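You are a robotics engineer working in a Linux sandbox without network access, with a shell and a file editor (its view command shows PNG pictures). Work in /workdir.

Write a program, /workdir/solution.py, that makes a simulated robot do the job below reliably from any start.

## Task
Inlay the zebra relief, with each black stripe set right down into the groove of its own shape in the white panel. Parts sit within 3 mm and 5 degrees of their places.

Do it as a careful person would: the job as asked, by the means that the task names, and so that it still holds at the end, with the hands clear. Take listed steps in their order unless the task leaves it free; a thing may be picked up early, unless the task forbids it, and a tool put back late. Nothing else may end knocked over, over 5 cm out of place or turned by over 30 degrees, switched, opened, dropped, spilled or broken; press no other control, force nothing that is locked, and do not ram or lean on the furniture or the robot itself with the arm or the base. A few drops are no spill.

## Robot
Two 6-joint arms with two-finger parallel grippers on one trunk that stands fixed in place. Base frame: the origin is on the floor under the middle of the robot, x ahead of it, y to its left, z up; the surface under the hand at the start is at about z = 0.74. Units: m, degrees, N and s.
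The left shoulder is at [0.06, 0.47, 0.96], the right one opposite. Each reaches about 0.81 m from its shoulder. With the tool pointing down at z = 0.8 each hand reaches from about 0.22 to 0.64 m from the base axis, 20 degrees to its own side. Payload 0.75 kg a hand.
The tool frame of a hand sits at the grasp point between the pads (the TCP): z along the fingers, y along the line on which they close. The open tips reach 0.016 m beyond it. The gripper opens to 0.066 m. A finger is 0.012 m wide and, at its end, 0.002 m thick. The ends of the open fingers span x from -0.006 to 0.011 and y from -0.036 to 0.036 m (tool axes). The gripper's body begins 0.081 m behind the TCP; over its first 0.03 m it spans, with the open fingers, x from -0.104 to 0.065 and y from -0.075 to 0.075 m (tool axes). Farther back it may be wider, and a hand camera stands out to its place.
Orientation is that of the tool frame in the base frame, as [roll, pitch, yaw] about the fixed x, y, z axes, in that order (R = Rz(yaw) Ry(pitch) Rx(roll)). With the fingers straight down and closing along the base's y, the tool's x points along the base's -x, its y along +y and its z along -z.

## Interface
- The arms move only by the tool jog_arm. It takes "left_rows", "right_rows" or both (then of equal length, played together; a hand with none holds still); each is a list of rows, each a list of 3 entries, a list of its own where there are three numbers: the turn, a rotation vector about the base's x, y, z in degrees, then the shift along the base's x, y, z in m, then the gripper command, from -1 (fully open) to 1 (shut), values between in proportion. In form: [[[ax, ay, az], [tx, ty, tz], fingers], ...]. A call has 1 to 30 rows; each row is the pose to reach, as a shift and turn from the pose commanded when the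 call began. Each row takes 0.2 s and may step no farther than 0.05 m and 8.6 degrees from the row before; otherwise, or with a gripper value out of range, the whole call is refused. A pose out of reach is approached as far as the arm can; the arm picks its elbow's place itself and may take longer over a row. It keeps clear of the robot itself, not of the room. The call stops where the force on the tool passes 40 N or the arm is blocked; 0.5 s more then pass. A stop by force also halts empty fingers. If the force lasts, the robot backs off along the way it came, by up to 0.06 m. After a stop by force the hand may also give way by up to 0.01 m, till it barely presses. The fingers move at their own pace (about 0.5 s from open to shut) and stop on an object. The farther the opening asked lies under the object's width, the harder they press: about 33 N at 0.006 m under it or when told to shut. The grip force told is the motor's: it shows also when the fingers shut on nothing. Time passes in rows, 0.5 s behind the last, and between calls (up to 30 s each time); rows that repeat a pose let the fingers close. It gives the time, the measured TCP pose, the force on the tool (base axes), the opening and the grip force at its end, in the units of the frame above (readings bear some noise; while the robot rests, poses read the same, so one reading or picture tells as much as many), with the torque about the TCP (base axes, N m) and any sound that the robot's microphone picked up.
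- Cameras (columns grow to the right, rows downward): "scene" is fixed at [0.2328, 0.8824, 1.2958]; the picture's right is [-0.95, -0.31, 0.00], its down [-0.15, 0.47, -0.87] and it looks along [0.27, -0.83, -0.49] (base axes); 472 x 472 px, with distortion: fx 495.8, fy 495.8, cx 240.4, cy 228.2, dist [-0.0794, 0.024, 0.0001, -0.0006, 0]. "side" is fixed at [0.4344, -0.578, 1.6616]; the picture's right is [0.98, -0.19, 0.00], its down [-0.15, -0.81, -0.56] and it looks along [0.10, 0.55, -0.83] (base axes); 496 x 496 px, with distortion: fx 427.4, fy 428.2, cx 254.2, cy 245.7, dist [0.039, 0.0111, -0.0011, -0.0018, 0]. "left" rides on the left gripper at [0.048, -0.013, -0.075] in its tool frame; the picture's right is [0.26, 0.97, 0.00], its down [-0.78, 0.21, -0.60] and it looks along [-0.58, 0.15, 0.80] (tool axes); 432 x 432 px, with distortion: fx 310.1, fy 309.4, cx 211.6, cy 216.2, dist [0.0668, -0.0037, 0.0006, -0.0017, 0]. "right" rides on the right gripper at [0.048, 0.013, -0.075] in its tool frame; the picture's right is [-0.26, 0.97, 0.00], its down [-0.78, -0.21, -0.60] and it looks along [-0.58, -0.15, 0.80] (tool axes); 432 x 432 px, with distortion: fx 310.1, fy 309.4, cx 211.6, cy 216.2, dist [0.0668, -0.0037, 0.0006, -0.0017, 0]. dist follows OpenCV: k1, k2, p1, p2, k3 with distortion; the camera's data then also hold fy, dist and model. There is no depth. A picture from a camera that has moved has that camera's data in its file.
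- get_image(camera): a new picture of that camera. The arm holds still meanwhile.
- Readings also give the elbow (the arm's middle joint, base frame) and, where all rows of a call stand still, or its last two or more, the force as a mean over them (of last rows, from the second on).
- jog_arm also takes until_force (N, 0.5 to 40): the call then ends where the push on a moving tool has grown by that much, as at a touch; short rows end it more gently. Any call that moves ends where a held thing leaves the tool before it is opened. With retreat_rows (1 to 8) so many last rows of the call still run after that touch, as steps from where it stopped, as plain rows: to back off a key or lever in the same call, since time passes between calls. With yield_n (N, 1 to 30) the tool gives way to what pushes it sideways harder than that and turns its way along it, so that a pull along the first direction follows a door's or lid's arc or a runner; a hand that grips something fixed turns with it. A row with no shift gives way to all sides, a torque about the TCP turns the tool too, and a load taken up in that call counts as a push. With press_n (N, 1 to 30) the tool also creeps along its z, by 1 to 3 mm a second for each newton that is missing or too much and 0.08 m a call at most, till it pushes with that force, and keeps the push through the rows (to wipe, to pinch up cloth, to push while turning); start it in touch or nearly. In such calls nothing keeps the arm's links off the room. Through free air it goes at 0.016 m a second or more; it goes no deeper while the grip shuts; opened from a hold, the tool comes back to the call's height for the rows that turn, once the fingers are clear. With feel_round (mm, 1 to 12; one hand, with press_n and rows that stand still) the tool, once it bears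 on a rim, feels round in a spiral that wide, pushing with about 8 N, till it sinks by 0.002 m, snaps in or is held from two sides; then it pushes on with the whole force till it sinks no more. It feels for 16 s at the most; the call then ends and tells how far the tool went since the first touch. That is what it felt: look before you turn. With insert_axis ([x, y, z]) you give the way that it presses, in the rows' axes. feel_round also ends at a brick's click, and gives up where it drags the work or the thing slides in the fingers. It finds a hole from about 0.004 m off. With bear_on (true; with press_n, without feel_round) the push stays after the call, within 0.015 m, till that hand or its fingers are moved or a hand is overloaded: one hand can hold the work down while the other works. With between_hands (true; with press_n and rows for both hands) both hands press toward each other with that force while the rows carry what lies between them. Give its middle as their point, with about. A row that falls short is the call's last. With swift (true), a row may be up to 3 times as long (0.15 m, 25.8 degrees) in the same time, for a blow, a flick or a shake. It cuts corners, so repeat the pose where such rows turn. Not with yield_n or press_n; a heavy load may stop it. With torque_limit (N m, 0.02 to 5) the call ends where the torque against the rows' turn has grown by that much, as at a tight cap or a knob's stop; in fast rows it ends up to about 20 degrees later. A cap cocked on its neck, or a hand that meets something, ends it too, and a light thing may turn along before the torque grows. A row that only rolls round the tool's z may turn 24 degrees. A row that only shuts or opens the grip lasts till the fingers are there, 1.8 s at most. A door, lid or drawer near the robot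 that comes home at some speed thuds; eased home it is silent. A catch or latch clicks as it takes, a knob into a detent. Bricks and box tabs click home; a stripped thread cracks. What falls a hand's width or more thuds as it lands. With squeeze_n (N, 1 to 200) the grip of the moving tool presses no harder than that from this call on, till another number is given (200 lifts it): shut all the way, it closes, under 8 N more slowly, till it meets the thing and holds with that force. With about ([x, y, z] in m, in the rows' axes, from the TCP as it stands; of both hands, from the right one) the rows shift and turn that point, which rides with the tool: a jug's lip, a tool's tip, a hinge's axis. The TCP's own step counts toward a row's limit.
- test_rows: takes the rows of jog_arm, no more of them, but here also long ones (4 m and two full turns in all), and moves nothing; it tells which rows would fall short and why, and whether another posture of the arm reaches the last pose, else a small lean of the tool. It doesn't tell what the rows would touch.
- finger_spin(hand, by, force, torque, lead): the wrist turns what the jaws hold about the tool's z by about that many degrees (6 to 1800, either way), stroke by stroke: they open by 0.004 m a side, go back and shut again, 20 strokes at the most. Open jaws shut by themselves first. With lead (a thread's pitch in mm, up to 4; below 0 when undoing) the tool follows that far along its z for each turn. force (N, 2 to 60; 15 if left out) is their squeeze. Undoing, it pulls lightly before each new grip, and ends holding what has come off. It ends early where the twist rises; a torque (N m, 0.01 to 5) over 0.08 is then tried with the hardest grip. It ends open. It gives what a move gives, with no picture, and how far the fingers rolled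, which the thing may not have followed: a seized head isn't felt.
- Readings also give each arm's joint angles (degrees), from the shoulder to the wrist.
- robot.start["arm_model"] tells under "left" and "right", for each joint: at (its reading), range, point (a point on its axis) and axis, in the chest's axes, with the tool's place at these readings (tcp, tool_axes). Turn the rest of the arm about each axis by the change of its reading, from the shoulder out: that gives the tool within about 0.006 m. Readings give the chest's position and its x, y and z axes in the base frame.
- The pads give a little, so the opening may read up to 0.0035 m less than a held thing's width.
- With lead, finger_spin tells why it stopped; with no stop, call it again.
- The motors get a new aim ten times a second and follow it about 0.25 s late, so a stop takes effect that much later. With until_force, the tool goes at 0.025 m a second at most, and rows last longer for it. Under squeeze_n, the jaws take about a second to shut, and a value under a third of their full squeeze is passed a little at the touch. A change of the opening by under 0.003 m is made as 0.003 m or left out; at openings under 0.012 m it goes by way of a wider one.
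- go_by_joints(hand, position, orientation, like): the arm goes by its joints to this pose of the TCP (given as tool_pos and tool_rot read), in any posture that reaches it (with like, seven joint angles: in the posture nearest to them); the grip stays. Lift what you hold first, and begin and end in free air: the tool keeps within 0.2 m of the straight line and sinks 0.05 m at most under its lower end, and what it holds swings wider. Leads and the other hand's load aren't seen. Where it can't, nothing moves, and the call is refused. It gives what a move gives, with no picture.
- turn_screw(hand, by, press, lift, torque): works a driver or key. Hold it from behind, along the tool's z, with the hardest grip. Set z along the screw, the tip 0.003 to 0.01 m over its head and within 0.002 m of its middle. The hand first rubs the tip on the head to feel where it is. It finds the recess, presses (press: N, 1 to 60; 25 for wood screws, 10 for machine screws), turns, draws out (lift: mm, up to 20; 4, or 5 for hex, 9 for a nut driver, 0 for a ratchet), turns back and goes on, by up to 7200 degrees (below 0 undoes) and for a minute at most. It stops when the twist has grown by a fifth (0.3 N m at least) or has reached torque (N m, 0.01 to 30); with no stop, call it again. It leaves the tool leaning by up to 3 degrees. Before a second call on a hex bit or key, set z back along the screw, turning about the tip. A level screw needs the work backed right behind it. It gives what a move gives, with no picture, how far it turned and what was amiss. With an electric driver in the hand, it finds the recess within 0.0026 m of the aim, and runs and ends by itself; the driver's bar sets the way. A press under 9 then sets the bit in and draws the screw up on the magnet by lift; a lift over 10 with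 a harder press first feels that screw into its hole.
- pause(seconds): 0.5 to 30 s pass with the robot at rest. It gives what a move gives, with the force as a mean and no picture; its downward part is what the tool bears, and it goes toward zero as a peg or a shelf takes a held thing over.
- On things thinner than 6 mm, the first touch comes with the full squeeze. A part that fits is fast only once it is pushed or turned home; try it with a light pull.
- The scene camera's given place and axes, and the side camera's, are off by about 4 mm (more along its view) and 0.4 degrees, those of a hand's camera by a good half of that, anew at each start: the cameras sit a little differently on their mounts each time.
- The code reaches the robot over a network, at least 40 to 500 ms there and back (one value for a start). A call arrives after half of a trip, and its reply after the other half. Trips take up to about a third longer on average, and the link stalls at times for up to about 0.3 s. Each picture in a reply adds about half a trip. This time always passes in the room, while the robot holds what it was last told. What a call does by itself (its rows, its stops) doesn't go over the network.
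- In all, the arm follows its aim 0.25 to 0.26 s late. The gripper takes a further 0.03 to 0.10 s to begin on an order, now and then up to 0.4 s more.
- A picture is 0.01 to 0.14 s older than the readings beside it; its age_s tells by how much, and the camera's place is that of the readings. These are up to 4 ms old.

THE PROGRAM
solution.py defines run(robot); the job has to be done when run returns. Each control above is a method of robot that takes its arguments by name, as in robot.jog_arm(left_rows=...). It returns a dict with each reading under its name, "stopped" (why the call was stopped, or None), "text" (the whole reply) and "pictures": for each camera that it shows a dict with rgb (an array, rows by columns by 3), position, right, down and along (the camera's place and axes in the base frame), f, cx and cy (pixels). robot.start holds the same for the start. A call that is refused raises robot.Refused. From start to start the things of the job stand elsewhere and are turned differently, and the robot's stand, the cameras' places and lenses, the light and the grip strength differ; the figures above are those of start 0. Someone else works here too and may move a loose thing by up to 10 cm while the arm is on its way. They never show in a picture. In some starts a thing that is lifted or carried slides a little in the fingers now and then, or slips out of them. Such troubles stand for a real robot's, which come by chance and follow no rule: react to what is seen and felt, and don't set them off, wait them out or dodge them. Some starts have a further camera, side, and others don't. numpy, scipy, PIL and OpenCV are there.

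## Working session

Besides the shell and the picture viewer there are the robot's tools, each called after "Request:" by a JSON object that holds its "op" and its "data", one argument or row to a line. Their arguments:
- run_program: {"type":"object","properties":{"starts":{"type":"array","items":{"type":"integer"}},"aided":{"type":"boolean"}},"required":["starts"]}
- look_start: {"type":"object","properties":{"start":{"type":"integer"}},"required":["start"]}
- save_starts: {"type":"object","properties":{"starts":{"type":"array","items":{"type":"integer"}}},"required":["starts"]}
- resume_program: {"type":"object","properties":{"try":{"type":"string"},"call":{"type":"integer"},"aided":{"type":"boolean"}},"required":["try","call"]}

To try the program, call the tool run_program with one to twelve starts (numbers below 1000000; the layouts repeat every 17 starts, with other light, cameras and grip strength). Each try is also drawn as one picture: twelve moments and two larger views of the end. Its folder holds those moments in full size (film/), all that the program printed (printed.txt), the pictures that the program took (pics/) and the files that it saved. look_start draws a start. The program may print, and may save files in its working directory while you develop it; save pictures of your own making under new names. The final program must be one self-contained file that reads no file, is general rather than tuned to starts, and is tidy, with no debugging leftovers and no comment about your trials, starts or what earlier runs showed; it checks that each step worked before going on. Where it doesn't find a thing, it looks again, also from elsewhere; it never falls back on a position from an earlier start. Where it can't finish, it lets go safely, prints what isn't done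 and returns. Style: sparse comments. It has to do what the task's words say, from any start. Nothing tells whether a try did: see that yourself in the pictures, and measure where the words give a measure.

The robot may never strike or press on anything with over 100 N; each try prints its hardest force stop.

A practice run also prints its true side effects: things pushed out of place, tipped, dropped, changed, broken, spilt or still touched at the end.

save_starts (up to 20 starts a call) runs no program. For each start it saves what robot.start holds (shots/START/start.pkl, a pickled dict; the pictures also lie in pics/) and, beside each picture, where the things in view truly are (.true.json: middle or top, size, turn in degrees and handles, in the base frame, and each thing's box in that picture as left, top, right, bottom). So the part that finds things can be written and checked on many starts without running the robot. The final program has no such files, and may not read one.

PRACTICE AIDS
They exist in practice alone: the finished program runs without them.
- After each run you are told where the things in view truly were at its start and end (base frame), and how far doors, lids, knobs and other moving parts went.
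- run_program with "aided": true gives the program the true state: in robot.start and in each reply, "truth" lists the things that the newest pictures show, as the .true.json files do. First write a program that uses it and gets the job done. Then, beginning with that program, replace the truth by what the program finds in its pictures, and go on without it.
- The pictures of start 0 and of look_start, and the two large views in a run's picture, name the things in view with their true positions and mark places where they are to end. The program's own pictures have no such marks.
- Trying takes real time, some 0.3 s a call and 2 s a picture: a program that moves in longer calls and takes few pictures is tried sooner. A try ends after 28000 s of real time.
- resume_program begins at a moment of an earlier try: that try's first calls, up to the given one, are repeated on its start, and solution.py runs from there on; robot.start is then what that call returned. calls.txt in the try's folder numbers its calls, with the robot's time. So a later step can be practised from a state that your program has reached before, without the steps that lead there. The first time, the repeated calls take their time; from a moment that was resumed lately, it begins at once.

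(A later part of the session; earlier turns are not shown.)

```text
left 27.7 [ 2.7  -1.85  3.23] [ 61.6   19.03  83.46  -3.25 107.39  -9.28]
left 30.5 [-1.57  2.45  1.4 ] [ 50.7  -28.24 128.9   -5.01  98.89 -19.3 ]
left 33.1 [-1.89  2.81 -1.8 ] [  8.91 -17.17 126.88 -18.92  71.42 -83.62]
left 36.3 [1.71 0.83 0.05] [  8.43  45.08  32.92 -22.49 106.22 -82.95]
left 38.0 [-0.79  1.83 -1.2 ] [ 14.31  43.92  34.27 -17.16 108.22 -75.66]
left 40.2 [ 0.71  0.37 -0.12] [ 30.7   45.21  34.19 -24.57 115.93 -63.38]
right t 1345 1.0 0.0 47.4 [-3.7  11.17  0.51] [ 50.14  44.88  33.85  -0.49 116.38   0.01]
right t 144 1.0 0.02 52.1 [-0.42 -4.23 -5.38] [ 41.48  58.09  32.19  17.26  96.92 111.15]
right t 853 1.0 0.42 55.7 [ -1.21  -0.1  -11.53] [42.87 56.34 35.03 14.6  91.95 29.52]
right t 868 0.98 0.47 58.6 [-0.2  -0.53 -5.25] [48.86 39.9  77.4  -3.49 39.16  2.94]
right t 1066 1.0 0.51 62.0 [-1.26 -0.63  5.8 ] [ 55.42  53.74  33.36 -21.19 101.12 -48.61]
right t 609 1.0 0.76 64.6 [-0.05 -0.16 -0.06] [ 44.29  52.62  34.35  -5.23  93.42 -99.05]
[-0.03 -0.68  0.05  0.43 -0.87  2.91 -0.35  0.41 -0.   -7.1   6.51  0.27 -0.08 -0.02  0.02 -1.37  0.92 -2.25]
right 67.8 [0.01 1.43 1.24] [ 63.12  19.34  85.1   -6.99 105.8  -15.06]
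right 70.5 [-1.03 -0.28  0.17] [ 52.08 -27.54 129.01  -8.46  97.78 -25.79]
right 73.2 [-0.17 -0.32 -0.57] [  9.6  -17.27 127.1  -21.89  70.93 -90.88]
right 76.3 [-0.17 -1.56 -0.68] [  9.23  44.94  34.5  -25.63 104.58 -89.36]
right 78.2 [ 0.3  -0.46 -2.85] [ 15.3   44.74  33.99 -20.31 107.11 -82.32]
right 80.3 [ 0.89  0.16 -1.34] [ 31.81  46.33  33.76 -28.   115.07 -69.55]

start 3: the program ran to its end; ended at 75 s after 50 calls; force stops 0; side effects: none; picture: runs/012_start3/film.png
truly, at the start (base frame, m): zebra stripe middle [0.533, 0.255, 0.749], turned -103.0 degrees; zebra stripe middle [0.436, 0.297, 0.749], turned 17.0 degrees; zebra stripe middle [0.523, -0.242, 0.749], turned -8.0 degrees; zebra stripe middle [0.536, 0.354, 0.749], turned -42.0 degrees; zebra stripe middle [0.313, -0.197, 0.749], turned 92.0 degrees; zebra stripe middle [0.426, -0.344, 0.749], turned 86.0 degrees; zebra stripe middle [0.595, -0.197, 0.749], turned -68.0 degrees; zebra stripe middle [0.379, 0.322, 0.749], turned 74.0 degrees; zebra stripe middle [0.29, 0.286, 0.749], turned 77.0 degrees; zebra stripe middle [0.394, 0.441, 0.749], turned 86.0 degrees; zebra stripe middle [0.436, -0.191, 0.749], turned -82.0 degrees; zebra stripe middle [0.685, -0.163, 0.749], turned 24.0 degrees; zebra stripe middle [0.377, -0.196, 0.749], turned 85.0 degrees; grooved panel middle [0.492, 0.055, 0.751], turned -90.0 degrees; zebra leaflet middle [0.727, 0.117, 0.873], turned -90.0 degrees
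truly, at the end (base frame, m): zebra stripe middle [0.533, 0.255, 0.749], turned -103.0 degrees; zebra stripe middle [0.436, 0.297, 0.749], turned 17.0 degrees; zebra stripe middle [0.523, -0.242, 0.749], turned -8.0 degrees; zebra stripe middle [0.536, 0.354, 0.749], turned -42.0 degrees; zebra stripe middle [0.313, -0.197, 0.749], turned 92.0 degrees; zebra stripe middle [0.426, -0.344, 0.749], turned 86.0 degrees; zebra stripe middle [0.595, -0.197, 0.749], turned -68.0 degrees; zebra stripe middle [0.379, 0.322, 0.749], turned 74.0 degrees; zebra stripe middle [0.29, 0.286, 0.749], turned 77.0 degrees; zebra stripe middle [0.394, 0.441, 0.749], turned 86.0 degrees; zebra stripe middle [0.436, -0.191, 0.749], turned -82.0 degrees; zebra stripe middle [0.685, -0.163, 0.749], turned 24.0 degrees; zebra stripe middle [0.377, -0.196, 0.749], turned 85.0 degrees; calyx middle [0.567, -0.49, 0.744], turned -90.0 degrees; wide petal ring middle [0.467, -0.495, 0.744], turned -90.0 degrees; small petal ring middle [0.382, -0.5, 0.744], turned -90.0 degrees
[[ 1.   -0.    0.    0.48]
 [ 0.    1.    0.    0.05]
 [ 0.    0.    1.    0.76]
 [ 0.    0.    0.    1.  ]]
left s 1177 1.0 0.0 6.9 [-6.14  0.12 -2.71] [ 47.22  44.8   34.18  -1.21 116.38  -3.03]
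left t 599 1.0 0.03 11.7 [ 0.53 -2.12 -0.07] [ 37.68  58.08  30.53  17.38  96.61 108.14]
left t 891 1.0 0.06 15.0 [ -1.36   0.84 -11.23] [38.6  39.2  66.84 13.88 76.31 21.97]
left t 955 1.0 0.2 17.6 [-1.32  2.11 -6.39] [ 44.57  20.52 112.26  -0.37  21.76  -2.93]
left t 1178 1.0 0.24 20.8 [-1.08 -0.21  0.99] [ 53.74  36.82  64.62 -21.3   84.26 -44.67]
left t 972 1.0 0.29 23.3 [0.95 0.56 0.1 ] [  39.8    39.79   57.18   -5.51   80.85 -102.57]
[-0.44  0.13 -0.02  0.51  1.42  2.22 -0.07 -0.07  0.02 -6.29 -6.81  0.04  0.01  0.08 -0.02 -0.91  1.59  1.22]
left 26.3 [ 0.95 -0.65  2.04] [ 62.9   18.03  85.79  -7.1  104.   -15.21]
left 28.8 [0.35 0.64 2.11] [ 50.45 -28.61 128.64  -8.79  96.84 -26.93]
left 31.1 [-1.99  3.54 -2.28] [  8.87 -17.68 127.01 -22.85  68.62 -91.11]
left 33.9 [0.79 0.39 0.51] [ 10.3   40.09  41.97 -25.95  99.88 -86.98]
left 35.4 [1.34 0.78 3.3 ] [ 15.42  44.12  32.85 -21.03 105.58 -82.92]
left 37.3 [-0.11  0.8   3.8 ] [ 31.66  45.21  33.61 -28.48 113.35 -69.49]
right t 1320 1.0 0.0 44.2 [-9.03 -6.21 -0.77] [ 53.08  44.51  34.59   0.89 115.98   3.37]
right t 248 1.0 0.01 48.8 [ 0.95 -2.5  -1.59] [ 44.31  57.2   32.92  18.3   94.48 116.06]
right t 973 1.0 0.28 52.4 [1.83 2.33 2.45] [45.95 57.38 30.15 16.37 93.13 35.69]
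right t 860 1.0 0.28 55.0 [  0.24  -2.3  -11.83] [53.83 35.17 87.56 -7.37 34.24 14.49]
right t 1162 1.0 0.25 58.2 [ 0.27 -0.3  -0.17] [ 59.19  53.55  34.51 -20.17 100.26 -41.63]
right t 839 1.0 0.33 60.6 [-0.31 -0.33 -0.33] [ 47.42  51.89  35.61  -5.07  91.82 -93.19]
[ 0.28 -0.03 -0.19  0.18  0.32  0.38 -0.11 -0.01  0.01 -6.49 -7.82 -1.46  0.12  0.04  0.    0.64  1.35 -1.87]
right 63.6 [-0.37  0.68  3.01] [ 63.6   20.04  83.21  -5.79 105.89 -12.13]
right 66.1 [ 0.22 -0.95  1.1 ] [ 53.68 -26.69 128.28  -7.36  97.02 -21.24]
right 68.4 [-1.52 -0.99 -2.01] [ 11.7  -17.63 127.79 -22.34  70.44 -85.83]
right 71.4 [-0.   -1.23 -0.05] [ 10.8   40.3   42.54 -25.13 100.97 -83.42]
right 72.9 [ 0.19  0.27 -0.04] [ 16.11  44.45  33.78 -20.14 106.58 -79.06]
right 74.8 [ 1.25 -0.91  2.75] [ 32.35  45.7   33.79 -27.93 114.54 -66.21]

start 4: the program ran to its end; ended at 83 s after 50 calls; force stops 0; side effects: none; picture: runs/012_start4/film.png
truly, at the start (base frame, m): zebra stripe middle [0.478, 0.367, 0.749], turned 19.0 degrees; zebra stripe middle [0.397, 0.339, 0.749], turned 23.0 degrees; zebra stripe middle [0.449, -0.197, 0.749], turned -3.0 degrees; zebra stripe middle [0.578, 0.397, 0.749], turned 7.0 degrees; zebra stripe middle [0.261, -0.052, 0.749], turned -97.0 degrees; zebra stripe middle [0.461, -0.297, 0.749], turned 84.0 degrees; zebra stripe middle [0.532, -0.194, 0.749], turned -108.0 degrees; zebra stripe middle [0.329, 0.371, 0.749], turned 100.0 degrees; zebra stripe middle [0.214, 0.372, 0.749], turned -72.0 degrees; zebra stripe middle [0.296, 0.459, 0.749], turned -87.0 degrees; zebra stripe middle [0.389, -0.148, 0.749], turned -93.0 degrees; zebra stripe middle [0.532, -0.11, 0.749], turned 48.0 degrees; zebra stripe middle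 [0.326, -0.221, 0.749], turned 109.0 degrees; grooved panel middle [0.442, 0.105, 0.751], turned -90.0 degrees; zebra leaflet middle [0.701, 0.086, 0.873], turned -90.0 degrees
truly, at the end (base frame, m): zebra stripe middle [0.478, 0.367, 0.749], turned 19.0 degrees; zebra stripe middle [0.397, 0.339, 0.749], turned 23.0 degrees; zebra stripe middle [0.449, -0.197, 0.749], turned -3.0 degrees; zebra stripe middle [0.578, 0.397, 0.749], turned 7.0 degrees; zebra stripe middle [0.261, -0.052, 0.749], turned -97.0 degrees; zebra stripe middle [0.461, -0.297, 0.749], turned 84.0 degrees; zebra stripe middle [0.532, -0.194, 0.749], turned -108.0 degrees; zebra stripe middle [0.329, 0.371, 0.749], turned 100.0 degrees; zebra stripe middle [0.214, 0.372, 0.749], turned -72.0 degrees; zebra stripe middle [0.296, 0.459, 0.749], turned -87.0 degrees; zebra stripe middle [0.389, -0.148, 0.749], turned -93.0 degrees; zebra stripe middle [0.532, -0.11, 0.749], turned 48.0 degrees; zebra stripe middle [0.326, -0.221, 0.749], turned 109.0 degrees; calyx middle [0.517, -0.44, 0.744], turned -90.0 degrees; wide petal ring middle [0.417, -0.445, 0.744], turned -90.0 degrees; small petal ring middle [0.332, -0.45, 0.744], turned -90.0 degrees
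[[ 1.   -0.    0.    0.45]
 [ 0.    1.    0.    0.1 ]
 [ 0.    0.    1.    0.76]
 [ 0.    0.    0.    1.  ]]
left s 1168 1.0 0.0 7.3 [ 9.45 -3.75 -4.93] [ 46.16  29.55  60.92  -1.08 104.9   -4.08]
left t 709 1.0 0.05 12.5 [-3.24 -1.15  2.16] [ 36.53  43.61  57.39  17.33  86.71 105.49]
left t 962 1.0 0.08 16.4 [ 1.9  -1.64  4.28] [36.56 25.63 87.27 15.7  71.06 19.3 ]
left t 973 1.0 0.13 19.3 [-0.98  0.43 -1.52] [ 43.86  10.21 127.9    2.22  17.01  -3.53]
left t 1192 1.0 0.2 23.0 [0.55 0.03 0.23] [ 54.49  23.91  86.29 -21.73  78.   -38.47]
left t 980 1.0 0.19 25.7 [-1.38 -0.85  0.6 ] [  38.86   25.     82.17   -5.37   71.34 -100.01]
[-0.32  0.32  0.22  0.66  0.19  0.02 -0.12 -0.37  0.01  8.   -5.71  0.23 -0.22 -0.04 -0.   -2.14  2.91  2.58]
left 29.1 [ 0.83 -0.65  0.06] [ 64.24  16.98  87.04  -6.4  104.69 -11.48]
left 31.9 [-0.68 -1.88  3.83] [ 53.54 -30.16 128.58  -7.7   99.2  -22.02]
left 34.6 [ 0.11  3.03 -3.1 ] [  9.53 -19.38 128.06 -22.74  70.92 -88.35]
left 37.4 [ 0.   -0.53 -0.77] [ 11.44  27.26  63.89 -25.58  93.56 -80.  ]
left 39.5 [ 1.16  0.13 -1.43] [ 16.91  30.88  56.88 -20.32  97.88 -75.22]
left 41.5 [ 1.33 -1.1  -0.21] [ 32.41  45.96  32.65 -28.54 115.44 -67.23]
right s 1301 1.0 0.0 49.0 [ 4.93 -4.34 -9.31] [ 58.55  44.88  34.38   1.98 116.75   9.11]
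right t 231 1.0 0.08 54.3 [-0.34  3.39  0.48] [ 49.39  55.83  34.25  21.95  93.16 122.41]
right t 951 1.0 0.23 58.0 [-0.54 -0.4   0.4 ] [51.56 55.9  32.83 18.31 91.71 42.82]
right t 938 1.0 0.23 60.9 [-0.44  0.22  2.1 ] [60.81 35.25 84.   -8.61 38.45 24.74]
right t 1121 1.0 0.3 64.7 [-1.52  0.07 -2.92] [ 64.14  52.99  34.82 -16.91 103.33 -35.18]
right t 845 1.0 0.36 67.4 [0.81 0.04 1.93] [ 52.18  52.77  32.55  -2.06  95.6  -86.59]
[ 0.89 -0.    0.44 -2.14 -1.16 -0.62 -0.3  -0.34  0.04  6.96 -4.55  0.22 -0.18 -0.15 -0.    0.62 -1.37  2.87]
right 70.7 [ 1.39 -0.41  2.04] [ 63.13  17.21  86.16  -3.12 106.27 -10.66]
right 73.5 [-1.12 -0.28 -0.37] [ 53.26 -29.88 129.52  -4.65  99.42 -19.96]
right 76.1 [ 0.1  -1.45 -3.88] [  8.97 -18.68 128.01 -19.36  71.62 -87.52]
right 79.0 [ 3.09  1.65 -1.19] [ 10.4   28.42  62.55 -22.39  94.98 -79.19]
right 80.8 [ 1.26  1.81 -2.36] [ 15.94  31.57  56.39 -16.89  99.06 -74.39]
right 82.8 [ 0.66  1.73 -3.36] [ 31.39  46.78  31.98 -25.35 117.09 -66.08]

start 5: the program ran to its end; ended at 74 s after 50 calls; force stops 0; side effects: none; picture: runs/012_start5/film.png
truly, at the start (base frame, m): zebra stripe middle [0.613, 0.261, 0.749], turned 9.0 degrees; zebra stripe middle [0.486, 0.297, 0.749], turned 17.0 degrees; zebra stripe middle [0.548, -0.221, 0.749], turned -10.0 degrees; zebra stripe middle [0.542, 0.425, 0.749], turned -133.0 degrees; zebra stripe middle [0.361, -0.24, 0.749], turned -125.0 degrees; zebra stripe middle [0.445, -0.387, 0.749], turned -134.0 degrees; zebra stripe middle [0.629, -0.318, 0.749], turned 72.0 degrees; zebra stripe middle [0.442, 0.299, 0.749], turned 77.0 degrees; zebra stripe middle [0.347, 0.33, 0.749], turned -50.0 degrees; zebra stripe middle [0.445, 0.401, 0.749], turned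 85.0 degrees; zebra stripe middle [0.366, -0.09, 0.749], turned -96.0 degrees; zebra stripe middle [0.644, -0.199, 0.749], turned -132.0 degrees; zebra stripe middle [0.462, -0.244, 0.749], turned 92.0 degrees; grooved panel middle [0.542, 0.055, 0.751], turned -90.0 degrees
truly, at the end (base frame, m): zebra stripe middle [0.613, 0.261, 0.749], turned 9.0 degrees; zebra stripe middle [0.486, 0.297, 0.749], turned 17.0 degrees; zebra stripe middle [0.548, -0.221, 0.749], turned -10.0 degrees; zebra stripe middle [0.542, 0.425, 0.749], turned -133.0 degrees; zebra stripe middle [0.361, -0.24, 0.749], turned -125.0 degrees; zebra stripe middle [0.445, -0.387, 0.749], turned -134.0 degrees; zebra stripe middle [0.629, -0.318, 0.749], turned 72.0 degrees; zebra stripe middle [0.442, 0.299, 0.749], turned 77.0 degrees; zebra stripe middle [0.347, 0.33, 0.749], turned -50.0 degrees; zebra stripe middle [0.445, 0.401, 0.749], turned 85.0 degrees; zebra stripe middle [0.366, -0.09, 0.749], turned -96.0 degrees; zebra stripe middle [0.644, -0.199, 0.749], turned -132.0 degrees; zebra stripe middle [0.462, -0.244, 0.749], turned 92.0 degrees; wide petal ring middle [0.517, -0.495, 0.744], turned -90.0 degrees; calyx middle [0.617, -0.49, 0.744], turned -90.0 degrees; small petal ring middle [0.432, -0.5, 0.744], turned -90.0 degrees
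[[ 1.   -0.    0.    0.54]
 [ 0.    1.    0.    0.05]
 [ 0.    0.    1.    0.76]
 [ 0.    0.    0.    1.  ]]
left s 1192 0.99 0.0 6.8 [-4.69 -8.75 -2.1 ] [ 42.75  44.71  34.36  -2.47 115.95  -8.18]
left t 377 0.98 0.01 11.3 [ 3.71 -0.28  2.45] [ 33.33  57.09  32.79  18.75 100.15 101.86]
left t 940 1.0 0.17 14.8 [-0.53  0.48 -3.11] [33.99 54.13 37.54 16.1  95.54 19.21]
left t 900 0.98 0.24 17.4 [-0.28  0.12  0.48] [ 38.21  27.97  98.91   6.64  31.55 -15.77]
left t 1177 1.0 0.39 20.5 [-0.22  0.27  0.27] [ 47.74  47.63  46.17 -20.24  93.94 -54.46]
left t 923 1.0 0.38 22.9 [-1.04 -0.25 -0.07] [  35.32   52.33   35.15   -3.69   93.99 -109.22]
[  0.25   0.34  -0.47  -0.89  -2.62   4.5    0.13  -0.06  -0.01 -11.88  -1.2    0.5   -0.18  -0.21  -0.03   1.78  -1.95  -3.75]
left 26.3 [ 0.78 -0.38  2.88] [ 62.36  18.76  85.78  -5.42 107.51 -17.06]
left 28.7 [-0.28  2.26  0.27] [ 50.94 -28.2  130.34  -7.25  98.84 -27.95]
left 31.0 [-2.3   1.12 -1.34] [  8.85 -17.31 128.07 -20.87  71.54 -92.23]
left 33.9 [3.2  0.82 4.22] [  8.74  45.5   32.63 -24.67 106.6  -91.61]
left 35.3 [-4.3   2.19  1.89] [ 14.84  43.82  35.16 -19.34 109.18 -84.49]
left 37.2 [-1.31 -0.13 -3.41] [ 31.31  45.88  35.13 -26.57 116.44 -71.09]
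right s 1346 1.0 0.0 44.1 [ 0.07 -4.99 -2.62] [ 49.44  43.91  35.94  -0.41 115.25  -0.42]
right t 142 0.99 0.02 49.1 [ 0.15  1.9  -1.75] [ 42.41  58.    31.34  16.39  95.51 116.02]
right t 861 1.0 0.15 52.4 [ -0.51  -1.   -11.21] [43.57 55.17 36.72 12.68 89.5  33.9 ]
right t 934 1.0 0.33 55.0 [ 0.68 -0.52  1.77] [49.53 38.04 79.6  -5.12 36.9   7.38]
right t 1109 1.0 0.35 58.1 [0.62 0.94 6.34] [ 55.85  53.23  33.45 -22.72  99.43 -44.06]
right t 625 1.0 0.55 60.4 [ 0.11 -0.72 -1.5 ] [ 44.82  52.32  34.74  -7.36  92.04 -94.82]
[-0.33 -0.03 -0.59  1.83  1.03 -1.24 -0.01  0.2  -0.01  1.71 -3.6  -0.37 -0.1  -0.12 -0.01 -1.28 -1.84  1.3 ]
right 63.3 [0.5  1.05 0.34] [ 64.3   18.76  85.22  -7.7  104.45 -10.01]
right 65.8 [-1.06  0.24  1.32] [ 54.41 -28.37 128.96  -9.13  97.3  -19.6 ]
right 68.1 [-1.24 -2.28 -2.07] [ 11.42 -18.71 128.17 -23.8   70.25 -85.49]
right 71.0 [ 0.81  0.17 -0.84] [ 10.31  44.34  34.62 -27.46 103.46 -85.16]
right 72.4 [0.39 0.07 4.18] [ 16.38  44.32  32.55 -22.38 107.17 -78.27]
right 74.3 [ 1.17  0.75 -3.36] [ 32.91  45.84  34.14 -29.59 114.07 -64.85]

start 8: the program ran to its end; ended at 95 s after 50 calls; force stops 0; side effects: none; picture: runs/012_start8/film.png
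truly, at the start (base frame, m): zebra stripe middle [0.575, 0.26, 0.749], turned 141.0 degrees; zebra stripe middle [0.446, 0.295, 0.749], turned 11.0 degrees; zebra stripe middle [0.499, -0.195, 0.749], turned 6.0 degrees; zebra stripe middle [0.565, 0.386, 0.749], turned -35.0 degrees; zebra stripe middle [0.321, -0.235, 0.749], turned 94.0 degrees; zebra stripe middle [0.355, -0.41, 0.749], turned 114.0 degrees; zebra stripe middle [0.664, -0.387, 0.749], turned -60.0 degrees; zebra stripe middle [0.326, 0.241, 0.749], turned 54.0 degrees; zebra stripe middle [0.313, 0.36, 0.749], turned -117.0 degrees; zebra stripe middle [0.432, 0.426, 0.749], turned 102.0 degrees; zebra stripe middle [0.438, -0.227, 0.749], turned -97.0 degrees; zebra stripe middle [0.613, -0.2, 0.749], turned -112.0 degrees; zebra stripe middle [0.389, -0.24, 0.749], turned 96.0 degrees; grooved panel middle [0.492, 0.055, 0.751], turned -90.0 degrees; zebra leaflet middle [0.733, 0.089, 0.873], turned -89.0 degrees
truly, at the end (base frame, m): zebra stripe middle [0.575, 0.26, 0.749], turned 141.0 degrees; zebra stripe middle [0.446, 0.295, 0.749], turned 11.0 degrees; zebra stripe middle [0.499, -0.195, 0.749], turned 6.0 degrees; zebra stripe middle [0.565, 0.386, 0.749], turned -35.0 degrees; zebra stripe middle [0.321, -0.235, 0.749], turned 94.0 degrees; zebra stripe middle [0.355, -0.41, 0.749], turned 114.0 degrees; zebra stripe middle [0.664, -0.387, 0.749], turned -60.0 degrees; zebra stripe middle [0.326, 0.241, 0.749], turned 54.0 degrees; zebra stripe middle [0.313, 0.36, 0.749], turned -117.0 degrees; zebra stripe middle [0.432, 0.426, 0.749], turned 102.0 degrees; zebra stripe middle [0.438, -0.227, 0.749], turned -97.0 degrees; zebra stripe middle [0.613, -0.2, 0.749], turned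 -112.0 degrees; zebra stripe middle [0.389, -0.24, 0.749], turned 96.0 degrees; calyx middle [0.567, -0.49, 0.744], turned -90.0 degrees; wide petal ring middle [0.467, -0.495, 0.744], turned -90.0 degrees; small petal ring middle [0.382, -0.5, 0.744], turned -90.0 degrees
[[ 1.   -0.    0.    0.49]
 [ 0.    1.    0.    0.06]
 [ 0.    0.    1.    0.76]
 [ 0.    0.    0.    1.  ]]
left t 1169 1.0 0.0 7.2 [-0.82  1.32 -8.2 ] [ 45.76  45.68  33.04  -1.34 116.63  -4.59]
left t 549 1.0 0.04 12.6 [ 0.26  1.39 -6.99] [ 37.91  56.47  34.93  15.29  96.35 108.18]
left t 971 1.0 0.09 16.8 [ 1.24 -1.42  4.61] [38.93 40.58 61.56 12.45 82.35 22.73]
left t 963 1.0 0.19 20.2 [-1.2   1.11  0.21] [ 45.18  20.72 110.93  -1.78  24.62  -3.07]
left t 1207 1.0 0.19 24.2 [-0.44  0.92 -2.42] [ 54.03  37.58  64.07 -23.99  86.43 -43.38]
left t 982 1.0 0.2 27.5 [-1.95 -0.15  0.79] [  40.15   40.35   56.36   -7.88   83.07 -101.42]
[-1.22  0.12  0.26  3.17 -0.61  0.92 -0.15 -0.35  0.05 -3.49  2.74 -0.12  0.03  0.13 -0.01 -0.58 -0.67  3.97]
left 31.4 [-0.13 -2.23  1.19] [ 65.31  18.5   84.87  -8.95 106.18 -11.79]
left 34.7 [-2.04 -0.31 -1.24] [ 55.29 -28.88 129.22 -10.34  98.72 -21.77]
left 37.9 [ 0.08  1.69 -3.7 ] [ 11.03 -17.91 127.29 -25.28  71.24 -88.87]
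left 41.6 [ 0.34  1.82 -3.19] [ 11.28  43.09  37.26 -28.62 103.93 -86.34]
left 44.0 [ 3.26 -0.77  1.42] [ 16.76  46.37  29.2  -23.78 109.64 -81.73]
left 46.7 [ -0.52   1.42 -17.23] [ 33.07  46.7   35.18 -30.13 115.03 -66.89]
right t 1309 1.0 0.0 54.8 [-3.22  5.57 -5.31] [ 53.17  45.17  33.98   0.7  116.73   3.55]
right t 203 0.99 0.01 60.2 [-3.45 -3.67 -3.42] [ 44.79  55.77  36.09  16.67  94.68 114.58]
right t 939 1.0 0.21 64.4 [ 0.81 -0.97  0.04] [46.36 56.24 32.63 13.28 94.22 34.2 ]
right t 892 1.0 0.25 67.8 [-0.1   0.05 -4.67] [54.13 34.97 86.44 -8.58 36.41 11.21]
right t 1158 1.0 0.32 71.8 [0.19 1.91 1.46] [ 59.61  54.36  32.21 -22.19 103.43 -43.49]
right t 751 1.0 0.35 75.0 [-1.86 -0.97 -2.38] [ 48.04  52.    35.41  -7.27  94.33 -94.55]
[-0.23  0.02 -0.25  2.15 -1.41  1.79 -0.05  0.01 -0.01 -2.89 -3.69 -0.07  0.15 -0.32  0.01 -2.53 -0.18 -0.05]
right 78.8 [-0.39 -1.04  0.07] [ 64.33  19.4   84.53  -8.3  106.93 -13.27]
right 82.1 [ 1.21  1.43 -1.43] [ 54.28 -26.3  128.2   -9.41  98.79 -22.8 ]
right 85.2 [-2.38 -2.4  -3.97] [ 11.25 -18.52 128.35 -23.58  71.96 -88.17]
right 88.9 [ 2.41 -2.82  1.3 ] [ 11.05  42.71  37.53 -27.66 104.54 -86.2 ]
right 91.2 [ 3.78 -0.92  4.08] [ 16.43  45.31  30.97 -22.84 109.58 -81.64]
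right 94.0 [ -1.25   0.08 -10.08] [ 32.86  45.62  36.07 -28.86 115.47 -66.89]

start 26: the program ran to its end; ended at 92 s after 50 calls; force stops 0; side effects: none; picture: runs/012_start26/film.png
truly, at the start (base frame, m): zebra stripe middle [0.566, 0.297, 0.749], turned -18.0 degrees; zebra stripe middle [0.487, 0.285, 0.749], turned 19.0 degrees; zebra stripe middle [0.565, -0.164, 0.749], turned 3.0 degrees; zebra stripe middle [0.679, 0.352, 0.749], turned -46.0 degrees; zebra stripe middle [0.392, -0.216, 0.749], turned 164.0 degrees; zebra stripe middle [0.521, -0.324, 0.749], turned 71.0 degrees; zebra stripe middle [0.648, -0.285, 0.749], turned 37.0 degrees; zebra stripe middle [0.389, 0.233, 0.749], turned -102.0 degrees; zebra stripe middle [0.333, 0.357, 0.749], turned -77.0 degrees; zebra stripe middle [0.411, 0.403, 0.749], turned 107.0 degrees; zebra stripe middle [0.52, -0.175, 0.749], turned -82.0 degrees; zebra stripe middle [0.634, -0.156, 0.749], turned -177.0 degrees; zebra stripe middle [0.405, -0.412, 0.749], turned 173.0 degrees; long frame rail middle [0.361, -0.785, 0.749], turned -90.0 degrees; flower heart middle [0.362, -0.585, 0.747], turned -90.0 degrees; long frame rail middle [0.419, -0.785, 0.749], turned -90.0 degrees
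truly, at the end (base frame, m): zebra stripe middle [0.566, 0.297, 0.749], turned -18.0 degrees; zebra stripe middle [0.487, 0.285, 0.749], turned 19.0 degrees; zebra stripe middle [0.565, -0.164, 0.749], turned 3.0 degrees; zebra stripe middle [0.679, 0.352, 0.749], turned -46.0 degrees; zebra stripe middle [0.392, -0.216, 0.749], turned 164.0 degrees; zebra stripe middle [0.521, -0.324, 0.749], turned 71.0 degrees; zebra stripe middle [0.648, -0.285, 0.749], turned 37.0 degrees; zebra stripe middle [0.389, 0.233, 0.749], turned -102.0 degrees; zebra stripe middle [0.333, 0.357, 0.749], turned -77.0 degrees; zebra stripe middle [0.411, 0.403, 0.749], turned 107.0 degrees; zebra stripe middle [0.52, -0.175, 0.749], turned -82.0 degrees; zebra stripe middle [0.634, -0.156, 0.749], turned -177.0 degrees; zebra stripe middle [0.405, -0.412, 0.749], turned 173.0 degrees; wide petal ring middle [0.517, -0.495, 0.744], turned -90.0 degrees; calyx middle [0.617, -0.49, 0.744], turned -90.0 degrees; small petal ring middle [0.432, -0.5, 0.744], turned -90.0 degrees
[[ 1.   -0.    0.    0.55]
 [ 0.    1.    0.    0.05]
 [ 0.    0.    1.    0.76]
 [ 0.    0.    0.    1.  ]]
left s 1227 1.0 0.0 6.4 [6.18 1.17 1.73] [ 42.61  44.52  34.68  -2.56 115.81  -8.15]
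left t 425 1.0 0.06 11.7 [ 2.59 -0.89  1.55] [ 33.24  57.49  31.74  21.96  95.65 102.93]
left t 920 1.0 0.44 15.9 [ 0.67 -0.78 -6.38] [33.78 48.86 48.26 18.96 84.68 18.3 ]
left t 952 1.0 0.61 19.1 [-3.75  1.39 -7.05] [ 38.59  25.77 103.86   9.21  23.66 -13.89]
left t 1196 1.0 0.83 23.0 [0.59 0.36 1.72] [ 47.92  43.37  52.97 -16.68  85.9  -51.84]
left t 952 1.0 0.9 26.1 [-0.05 -0.29 -2.69] [  35.3    49.94   39.48   -0.49   86.64 -108.24]
[ 0.91  0.13  0.15 -4.07  2.5   4.28  0.25 -0.21 -0.04  9.42 -9.62  1.38 -0.   -0.03 -0.03  0.15  0.04 -2.31]
left 29.9 [-0.08 -1.16  1.49] [ 63.33  16.3   88.9   -1.27 101.15 -15.41]
left 32.9 [-1.33 -1.28  1.98] [ 53.49 -29.69 129.98  -3.03  95.29 -24.84]
left 35.9 [ 1.02  3.89 -1.02] [  7.   -19.93 129.48 -17.64  67.32 -93.48]
left 39.5 [-1.64  0.1  -6.51] [  7.88  45.62  34.12 -21.27 101.54 -90.92]
left 41.7 [0.37 1.93 3.64] [ 13.81  41.06  39.22 -15.59 101.34 -83.62]
left 44.3 [-1.59  0.27 -0.1 ] [ 31.04  41.42  42.12 -22.58 108.5  -68.48]
right s 1343 1.0 0.0 52.3 [ 2.18 -1.94 -1.46] [ 49.    44.99  34.36  -0.3  116.14  -1.1 ]
right t 168 0.99 0.02 57.9 [3.62 1.33 4.64] [ 41.64  57.11  32.27  17.97  95.96 113.74]
right t 858 1.0 0.35 62.1 [-3.26 -0.73 -4.3 ] [43.14 56.19 34.16 15.39 92.9  32.58]
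right t 906 1.0 0.38 65.3 [ 0.08 -0.81  1.99] [48.78 39.45 77.38 -2.29 39.13  5.23]
right t 1091 1.0 0.44 69.2 [ 0.65 -0.24  2.05] [ 55.12  54.8   32.47 -20.56 100.77 -45.68]
right t 621 1.0 0.52 72.4 [-0.76 -0.26 -1.05] [ 43.87  52.41  35.4   -4.33  92.18 -96.87]
[ 0.28 -0.32  0.12 -0.15 -0.78  0.45 -0.18  0.17  0.01  3.01 -6.05  0.74 -0.09 -0.17  0.    1.33  2.19 -3.39]
right 76.3 [0.06 0.19 2.07] [ 64.87  18.97  85.67  -5.28 105.2  -10.5 ]
right 79.6 [1.46 0.22 1.4 ] [ 55.8  -27.76 129.52  -6.39  97.74 -19.2 ]
right 82.5 [-0.75 -0.62 -1.5 ] [ 11.51 -19.26 129.63 -21.68  71.   -86.25]
right 86.1 [-0.61  0.09  1.  ] [  9.83  45.25  34.01 -25.33 104.86 -86.11]
right 88.3 [-0.35 -0.67  0.51] [ 16.17  43.27  36.65 -19.93 106.24 -78.38]
right 90.9 [-1.42 -2.16 -1.62] [ 32.72  44.07  38.33 -26.69 113.47 -64.59]

start 11: the program ran to its end; ended at 75 s after 50 calls; force stops 0; side effects: none; picture: runs/012_start11/film.png
truly, at the start (base frame, m): zebra stripe middle [0.572, 0.331, 0.749], turned 76.0 degrees; zebra stripe middle [0.436, 0.347, 0.749], turned 17.0 degrees; zebra stripe middle [0.509, -0.209, 0.749], turned -18.0 degrees; zebra stripe middle [0.519, 0.432, 0.749], turned -55.0 degrees; zebra stripe middle [0.295, -0.127, 0.749], turned 126.0 degrees; zebra stripe middle [0.465, -0.339, 0.749], turned 84.0 degrees; zebra stripe middle [0.579, -0.347, 0.749], turned -90.0 degrees; zebra stripe middle [0.385, 0.36, 0.749], turned 71.0 degrees; zebra stripe middle [0.304, 0.339, 0.749], turned -98.0 degrees; zebra stripe middle [0.373, 0.492, 0.749], turned 86.0 degrees; zebra stripe middle [0.393, -0.122, 0.749], turned -81.0 degrees; zebra stripe middle [0.572, -0.15, 0.749], turned -120.0 degrees; zebra stripe middle [0.388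, -0.269, 0.749], turned 94.0 degrees; grooved panel middle [0.492, 0.105, 0.751], turned -90.0 degrees
truly, at the end (base frame, m): zebra stripe middle [0.572, 0.331, 0.749], turned 76.0 degrees; zebra stripe middle [0.436, 0.347, 0.749], turned 17.0 degrees; zebra stripe middle [0.509, -0.209, 0.749], turned -18.0 degrees; zebra stripe middle [0.519, 0.432, 0.749], turned -55.0 degrees; zebra stripe middle [0.295, -0.127, 0.749], turned 126.0 degrees; zebra stripe middle [0.465, -0.339, 0.749], turned 84.0 degrees; zebra stripe middle [0.579, -0.347, 0.749], turned -90.0 degrees; zebra stripe middle [0.385, 0.36, 0.749], turned 71.0 degrees; zebra stripe middle [0.304, 0.339, 0.749], turned -98.0 degrees; zebra stripe middle [0.373, 0.492, 0.749], turned 86.0 degrees; zebra stripe middle [0.393, -0.122, 0.749], turned -81.0 degrees; zebra stripe middle [0.572, -0.15, 0.749], turned -120.0 degrees; zebra stripe middle [0.388, -0.269, 0.749], turned 94.0 degrees; calyx middle [0.567, -0.44, 0.744], turned -90.0 degrees; wide petal ring middle [0.467, -0.445, 0.744], turned -90.0 degrees; small petal ring middle [0.382, -0.45, 0.744], turned -90.0 degrees
[[ 1.    0.    0.    0.49]
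 [-0.    1.    0.    0.1 ]
 [ 0.    0.    1.    0.76]
 [ 0.    0.    0.    1.  ]]
left s 1181 1.0 0.0 6.9 [-2.98  4.33 -5.26] [ 43.03  37.01  48.81  -2.23 109.32  -7.37]
left t 736 1.0 0.05 11.7 [ 1.93 -0.21  8.22] [ 35.49  53.96  36.7   13.02  92.62 108.5 ]
left t 933 1.0 0.33 15.2 [-0.92  3.56 -2.95] [35.96 31.55 78.09  9.88 71.53 22.07]
left t 938 1.0 0.39 17.8 [-2.79  0.19 -1.73] [ 42.18  14.57 120.85  -1.73  16.58  -4.02]
left t 1221 1.0 0.56 20.9 [2.02 0.5  1.23] [ 52.63  28.99  78.41 -26.13  76.59 -39.19]
left t 988 1.0 0.78 23.3 [-0.05 -1.39  1.  ] [  37.34   30.68   72.44   -9.2    71.8  -100.44]
[-0.89  0.46 -0.33  4.38  3.99 -2.05 -0.64 -0.18  0.04 14.34  4.56 -2.03  0.12  0.01  0.01 -2.28 -0.3   3.83]
left 26.3 [ 0.31 -1.99 -1.82] [ 67.3   18.42  85.9   -9.14 102.08  -6.79]
left 28.8 [-0.66 -2.93  2.8 ] [ 60.19 -30.04 129.01 -10.01  96.13 -13.8 ]
left 31.1 [ 0.72  2.67 -1.23] [ 12.57 -22.23 129.93 -26.46  69.   -85.03]
left 34.0 [-0.22  2.92 -2.57] [ 12.    37.16  47.16 -30.14  96.54 -80.25]
left 35.5 [ 0.73  0.79 -1.42] [ 17.63  39.39  41.91 -24.9  100.19 -75.4 ]
left 37.5 [-0.54 -2.01  1.64] [ 34.99  42.28  39.22 -31.89 110.34 -61.79]
right t 1345 1.0 0.0 44.3 [-0.74 -2.58 -2.61] [ 55.06  44.35  35.12   1.22 115.59   5.7 ]
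right t 167 0.99 0.02 48.9 [ 2.6  -1.04 -1.88] [ 46.93  57.01  33.16  18.79  93.93 121.21]
right t 902 1.0 0.31 52.5 [2.04 2.49 4.26] [48.71 58.5  28.13 16.93 94.36 40.92]
right t 845 0.99 0.41 55.1 [ -0.25  -3.46 -21.89] [56.46 42.97 74.95 -7.33 40.06 19.35]
right t 1095 1.0 0.61 58.5 [-0.12 -0.54  6.66] [ 61.01  52.82  34.75 -19.46 101.39 -37.51]
right t 682 1.0 0.84 60.8 [-0.8   0.95  7.76] [ 49.8   52.63  32.83  -3.91  94.59 -87.91]
[ 0.13 -0.71  0.29 -0.4  -0.62 -2.02 -0.51  0.27  0.01 -1.38 -2.98  1.16 -0.29 -0.01 -0.01  0.71  1.76  0.55]
right 63.8 [1.85 3.22 6.71] [ 64.28  18.52  84.6   -5.78 106.06  -8.95]
right 66.3 [-3.55 -1.99  1.37] [ 54.78 -29.12 129.86  -6.72  98.65 -18.35]
right 68.7 [-4.52 -4.77 -2.87] [  8.96 -18.88 129.01 -21.07  70.34 -86.42]
right 71.6 [ 3.02  0.45 -0.31] [ 10.09  43.05  37.97 -24.61 103.17 -82.25]
right 73.1 [-0.83  0.1  -6.7 ] [ 15.38  44.8   34.8  -19.22 106.39 -77.16]
right 75.0 [3.2  1.3  0.16] [ 32.11  47.57  30.91 -27.42 116.2  -64.54]

start 12: the program ran to its end; ended at 85 s after 50 calls; force stops 0; side effects: none; picture: runs/012_start12/film.png
truly, at the start (base frame, m): zebra stripe middle [0.602, 0.317, 0.749], turned 36.0 degrees; zebra stripe middle [0.484, 0.332, 0.749], turned 14.0 degrees; zebra stripe middle [0.564, -0.172, 0.749], turned -3.0 degrees; zebra stripe middle [0.648, 0.449, 0.749], turned -139.0 degrees; zebra stripe middle [0.371, -0.168, 0.749], turned -99.0 degrees; zebra stripe middle [0.664, -0.208, 0.749], turned -152.0 degrees; zebra stripe middle [0.59, -0.322, 0.749], turned -89.0 degrees; zebra stripe middle [0.425, 0.303, 0.749], turned 106.0 degrees; zebra stripe middle [0.374, 0.421, 0.749], turned 95.0 degrees; zebra stripe middle [0.507, 0.465, 0.749], turned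 77.0 degrees; zebra stripe middle [0.511, -0.123, 0.749], turned -79.0 degrees; zebra stripe middle [0.634, -0.106, 0.749], turned 45.0 degrees; zebra stripe middle [0.358, -0.307, 0.749], turned -106.0 degrees; grooved panel middle [0.542, 0.105, 0.751], turned -90.0 degrees
truly, at the end (base frame, m): zebra stripe middle [0.602, 0.317, 0.749], turned 36.0 degrees; zebra stripe middle [0.484, 0.332, 0.749], turned 14.0 degrees; zebra stripe middle [0.564, -0.172, 0.749], turned -3.0 degrees; zebra stripe middle [0.648, 0.449, 0.749], turned -139.0 degrees; zebra stripe middle [0.371, -0.168, 0.749], turned -99.0 degrees; zebra stripe middle [0.664, -0.208, 0.749], turned -152.0 degrees; zebra stripe middle [0.59, -0.322, 0.749], turned -89.0 degrees; zebra stripe middle [0.425, 0.303, 0.749], turned 106.0 degrees; zebra stripe middle [0.374, 0.421, 0.749], turned 95.0 degrees; zebra stripe middle [0.507, 0.465, 0.749], turned 77.0 degrees; zebra stripe middle [0.511, -0.123, 0.749], turned -79.0 degrees; zebra stripe middle [0.634, -0.106, 0.749], turned 45.0 degrees; zebra stripe middle [0.358, -0.307, 0.749], turned -106.0 degrees; wide petal ring middle [0.517, -0.445, 0.744], turned -90.0 degrees; calyx middle [0.617, -0.44, 0.744], turned -90.0 degrees; small petal ring middle [0.432, -0.45, 0.744], turned -90.0 degrees
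[[ 1.   -0.    0.    0.54]
 [ 0.    1.    0.    0.1 ]
 [ 0.    0.    1.    0.76]
 [ 0.    0.    0.    1.  ]]
left s 1185 1.0 0.0 6.9 [-3.37 -6.73 -3.7 ] [ 39.19  45.18  33.48  -3.16 116.45 -11.74]
left t 469 1.0 0.02 12.1 [-1.94  3.12 -0.29] [ 30.68  57.69  31.71  15.92 101.28 103.13]
left t 897 1.0 0.08 15.8 [-1.32  1.17 -9.56] [30.57 44.66 56.32 12.99 86.2  17.55]
left t 947 1.0 0.27 18.8 [-3.93  1.71 -5.89] [ 33.77  22.58 108.87   9.79  26.48 -20.63]
left t 1187 1.0 0.35 22.3 [-1.66 -0.36 -0.3 ] [ 45.68  37.07  64.88 -22.84  83.73 -49.45]
left t 962 1.0 0.41 25.1 [0.05 0.02 1.31] [  32.15   43.94   49.76   -5.61   85.69 -108.31]
[-0.39  0.3  -0.49  0.87 -0.87  0.26 -0.05 -0.02  0.02 -8.92 -2.12  0.51 -0.19 -0.19 -0.   -2.45  0.09 -0.13]
left 28.6 [-0.62 -0.93  1.48] [ 63.45  19.06  84.79  -7.13 106.44 -12.65]
left 31.5 [-1.47  1.03 -0.14] [ 52.45 -27.68 129.04  -8.76  98.3  -23.27]
left 34.2 [-0.06  1.57 -1.62] [ 10.44 -17.5  127.22 -22.93  71.22 -87.52]
left 37.5 [ 0.96  1.61 -0.49] [  9.78  44.79  33.84 -26.45 105.39 -87.05]
left 39.4 [-0.28  0.15  4.02] [ 15.9   43.49  34.13 -20.96 107.69 -79.79]
left 41.7 [-0.84  1.34  2.44] [ 32.31  44.24  36.07 -28.45 114.61 -66.29]
right s 1358 1.0 0.0 49.3 [-0.58  4.9  -6.3 ] [ 52.29  45.    33.74   0.21 116.17   2.31]
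right t 84 1.0 0.12 54.5 [ 0.22  0.02 -1.06] [ 41.71  56.33  33.94  25.25  96.43 119.52]
right t 804 1.0 0.19 58.4 [ 1.45  0.82 -1.39] [42.95 57.15 30.28 22.87 95.29 38.3 ]
right t 906 1.0 0.71 61.4 [-1.82 -1.02 -4.19] [49.46 46.59 64.02  3.   46.91 11.88]
right t 961 1.0 0.68 64.9 [0.04 0.09 1.45] [ 54.5   53.31  33.73 -13.56 101.98 -40.71]
right t 427 1.0 0.66 67.7 [ 0.   -1.39  0.93] [ 43.91  51.65  35.33   2.09  93.96 -91.08]
[ 2.27  0.37 -0.12 -6.5  -1.78 -3.11 -0.45 -0.46  0.09 -6.95  1.13 -0.8   0.01 -0.04 -0.02  2.51 -1.04 -0.46]
right 71.1 [0.85 0.27 1.81] [ 59.78  17.33  86.56   0.39 106.43 -10.31]
right 74.0 [0.16 1.7  0.34] [ 47.72 -28.82 129.55  -1.49  98.69 -21.38]
right 76.7 [-1.13 -0.4  -3.23] [  5.76 -16.49 126.75 -14.53  71.   -86.42]
right 80.1 [3.27 2.09 3.59] [  6.54  45.9   31.42 -18.96 106.61 -84.57]
right 82.0 [-1.66 -1.2  -7.07] [ 12.03  43.93  36.01 -13.07 107.02 -77.49]
right 84.2 [-1.16  0.53 -4.96] [ 28.59  46.49  33.36 -20.87 116.78 -64.41]

start 15: the program ran to its end; ended at 76 s after 50 calls; force stops 0; side effects: none; picture: runs/012_start15/film.png
truly, at the start (base frame, m): zebra stripe middle [0.579, 0.317, 0.749], turned 14.0 degrees; zebra stripe middle [0.448, 0.346, 0.749], turned 2.0 degrees; zebra stripe middle [0.503, -0.164, 0.749], turned -3.0 degrees; zebra stripe middle [0.555, 0.417, 0.749], turned -72.0 degrees; zebra stripe middle [0.374, -0.136, 0.749], turned 86.0 degrees; zebra stripe middle [0.47, -0.311, 0.749], turned -153.0 degrees; zebra stripe middle [0.682, -0.181, 0.749], turned 143.0 degrees; zebra stripe middle [0.302, 0.247, 0.749], turned -154.0 degrees; zebra stripe middle [0.336, 0.481, 0.749], turned -95.0 degrees; zebra stripe middle [0.429, 0.454, 0.749], turned 100.0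 degrees; zebra stripe middle [0.452, -0.121, 0.749], turned -84.0 degrees; zebra stripe middle [0.554, -0.13, 0.749], turned -107.0 degrees; zebra stripe middle [0.349, -0.266, 0.749], turned 3.0 degrees; grooved panel middle [0.492, 0.105, 0.751], turned -90.0 degrees; zebra leaflet middle [0.728, 0.102, 0.873], turned -91.0 degrees
truly, at the end (base frame, m): zebra stripe middle [0.579, 0.317, 0.749], turned 14.0 degrees; zebra stripe middle [0.448, 0.346, 0.749], turned 2.0 degrees; zebra stripe middle [0.503, -0.164, 0.749], turned -3.0 degrees; zebra stripe middle [0.555, 0.417, 0.749], turned -72.0 degrees; zebra stripe middle [0.374, -0.136, 0.749], turned 86.0 degrees; zebra stripe middle [0.47, -0.311, 0.749], turned -153.0 degrees; zebra stripe middle [0.682, -0.181, 0.749], turned 143.0 degrees; zebra stripe middle [0.302, 0.247, 0.749], turned -154.0 degrees; zebra stripe middle [0.336, 0.481, 0.749], turned -95.0 degrees; zebra stripe middle [0.429, 0.454, 0.749], turned 100.0 degrees; zebra stripe middle [0.452, -0.121, 0.749], turned -84.0 degrees; zebra stripe middle [0.554, -0.13, 0.749], turned -107.0 degrees; zebra stripe middle [0.349, -0.266, 0.749], turned 3.0 degrees; calyx middle [0.567, -0.44, 0.744], turned -90.0 degrees; wide petal ring middle [0.467, -0.445, 0.744], turned -90.0 degrees; small petal ring middle [0.382, -0.45, 0.744], turned -90.0 degrees
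[[ 1.   -0.    0.    0.49]
 [ 0.    1.    0.    0.11]
 [ 0.    0.    1.    0.76]
 [ 0.    0.    0.    1.  ]]
left s 1191 1.0 0.0 6.9 [0.28 8.19 5.35] [ 42.14  36.8   48.46  -2.47 109.75  -8.32]
left t 704 1.0 0.01 11.8 [-0.43 -0.08 -7.98] [ 34.31  55.91  37.54  15.72  92.6  105.88]
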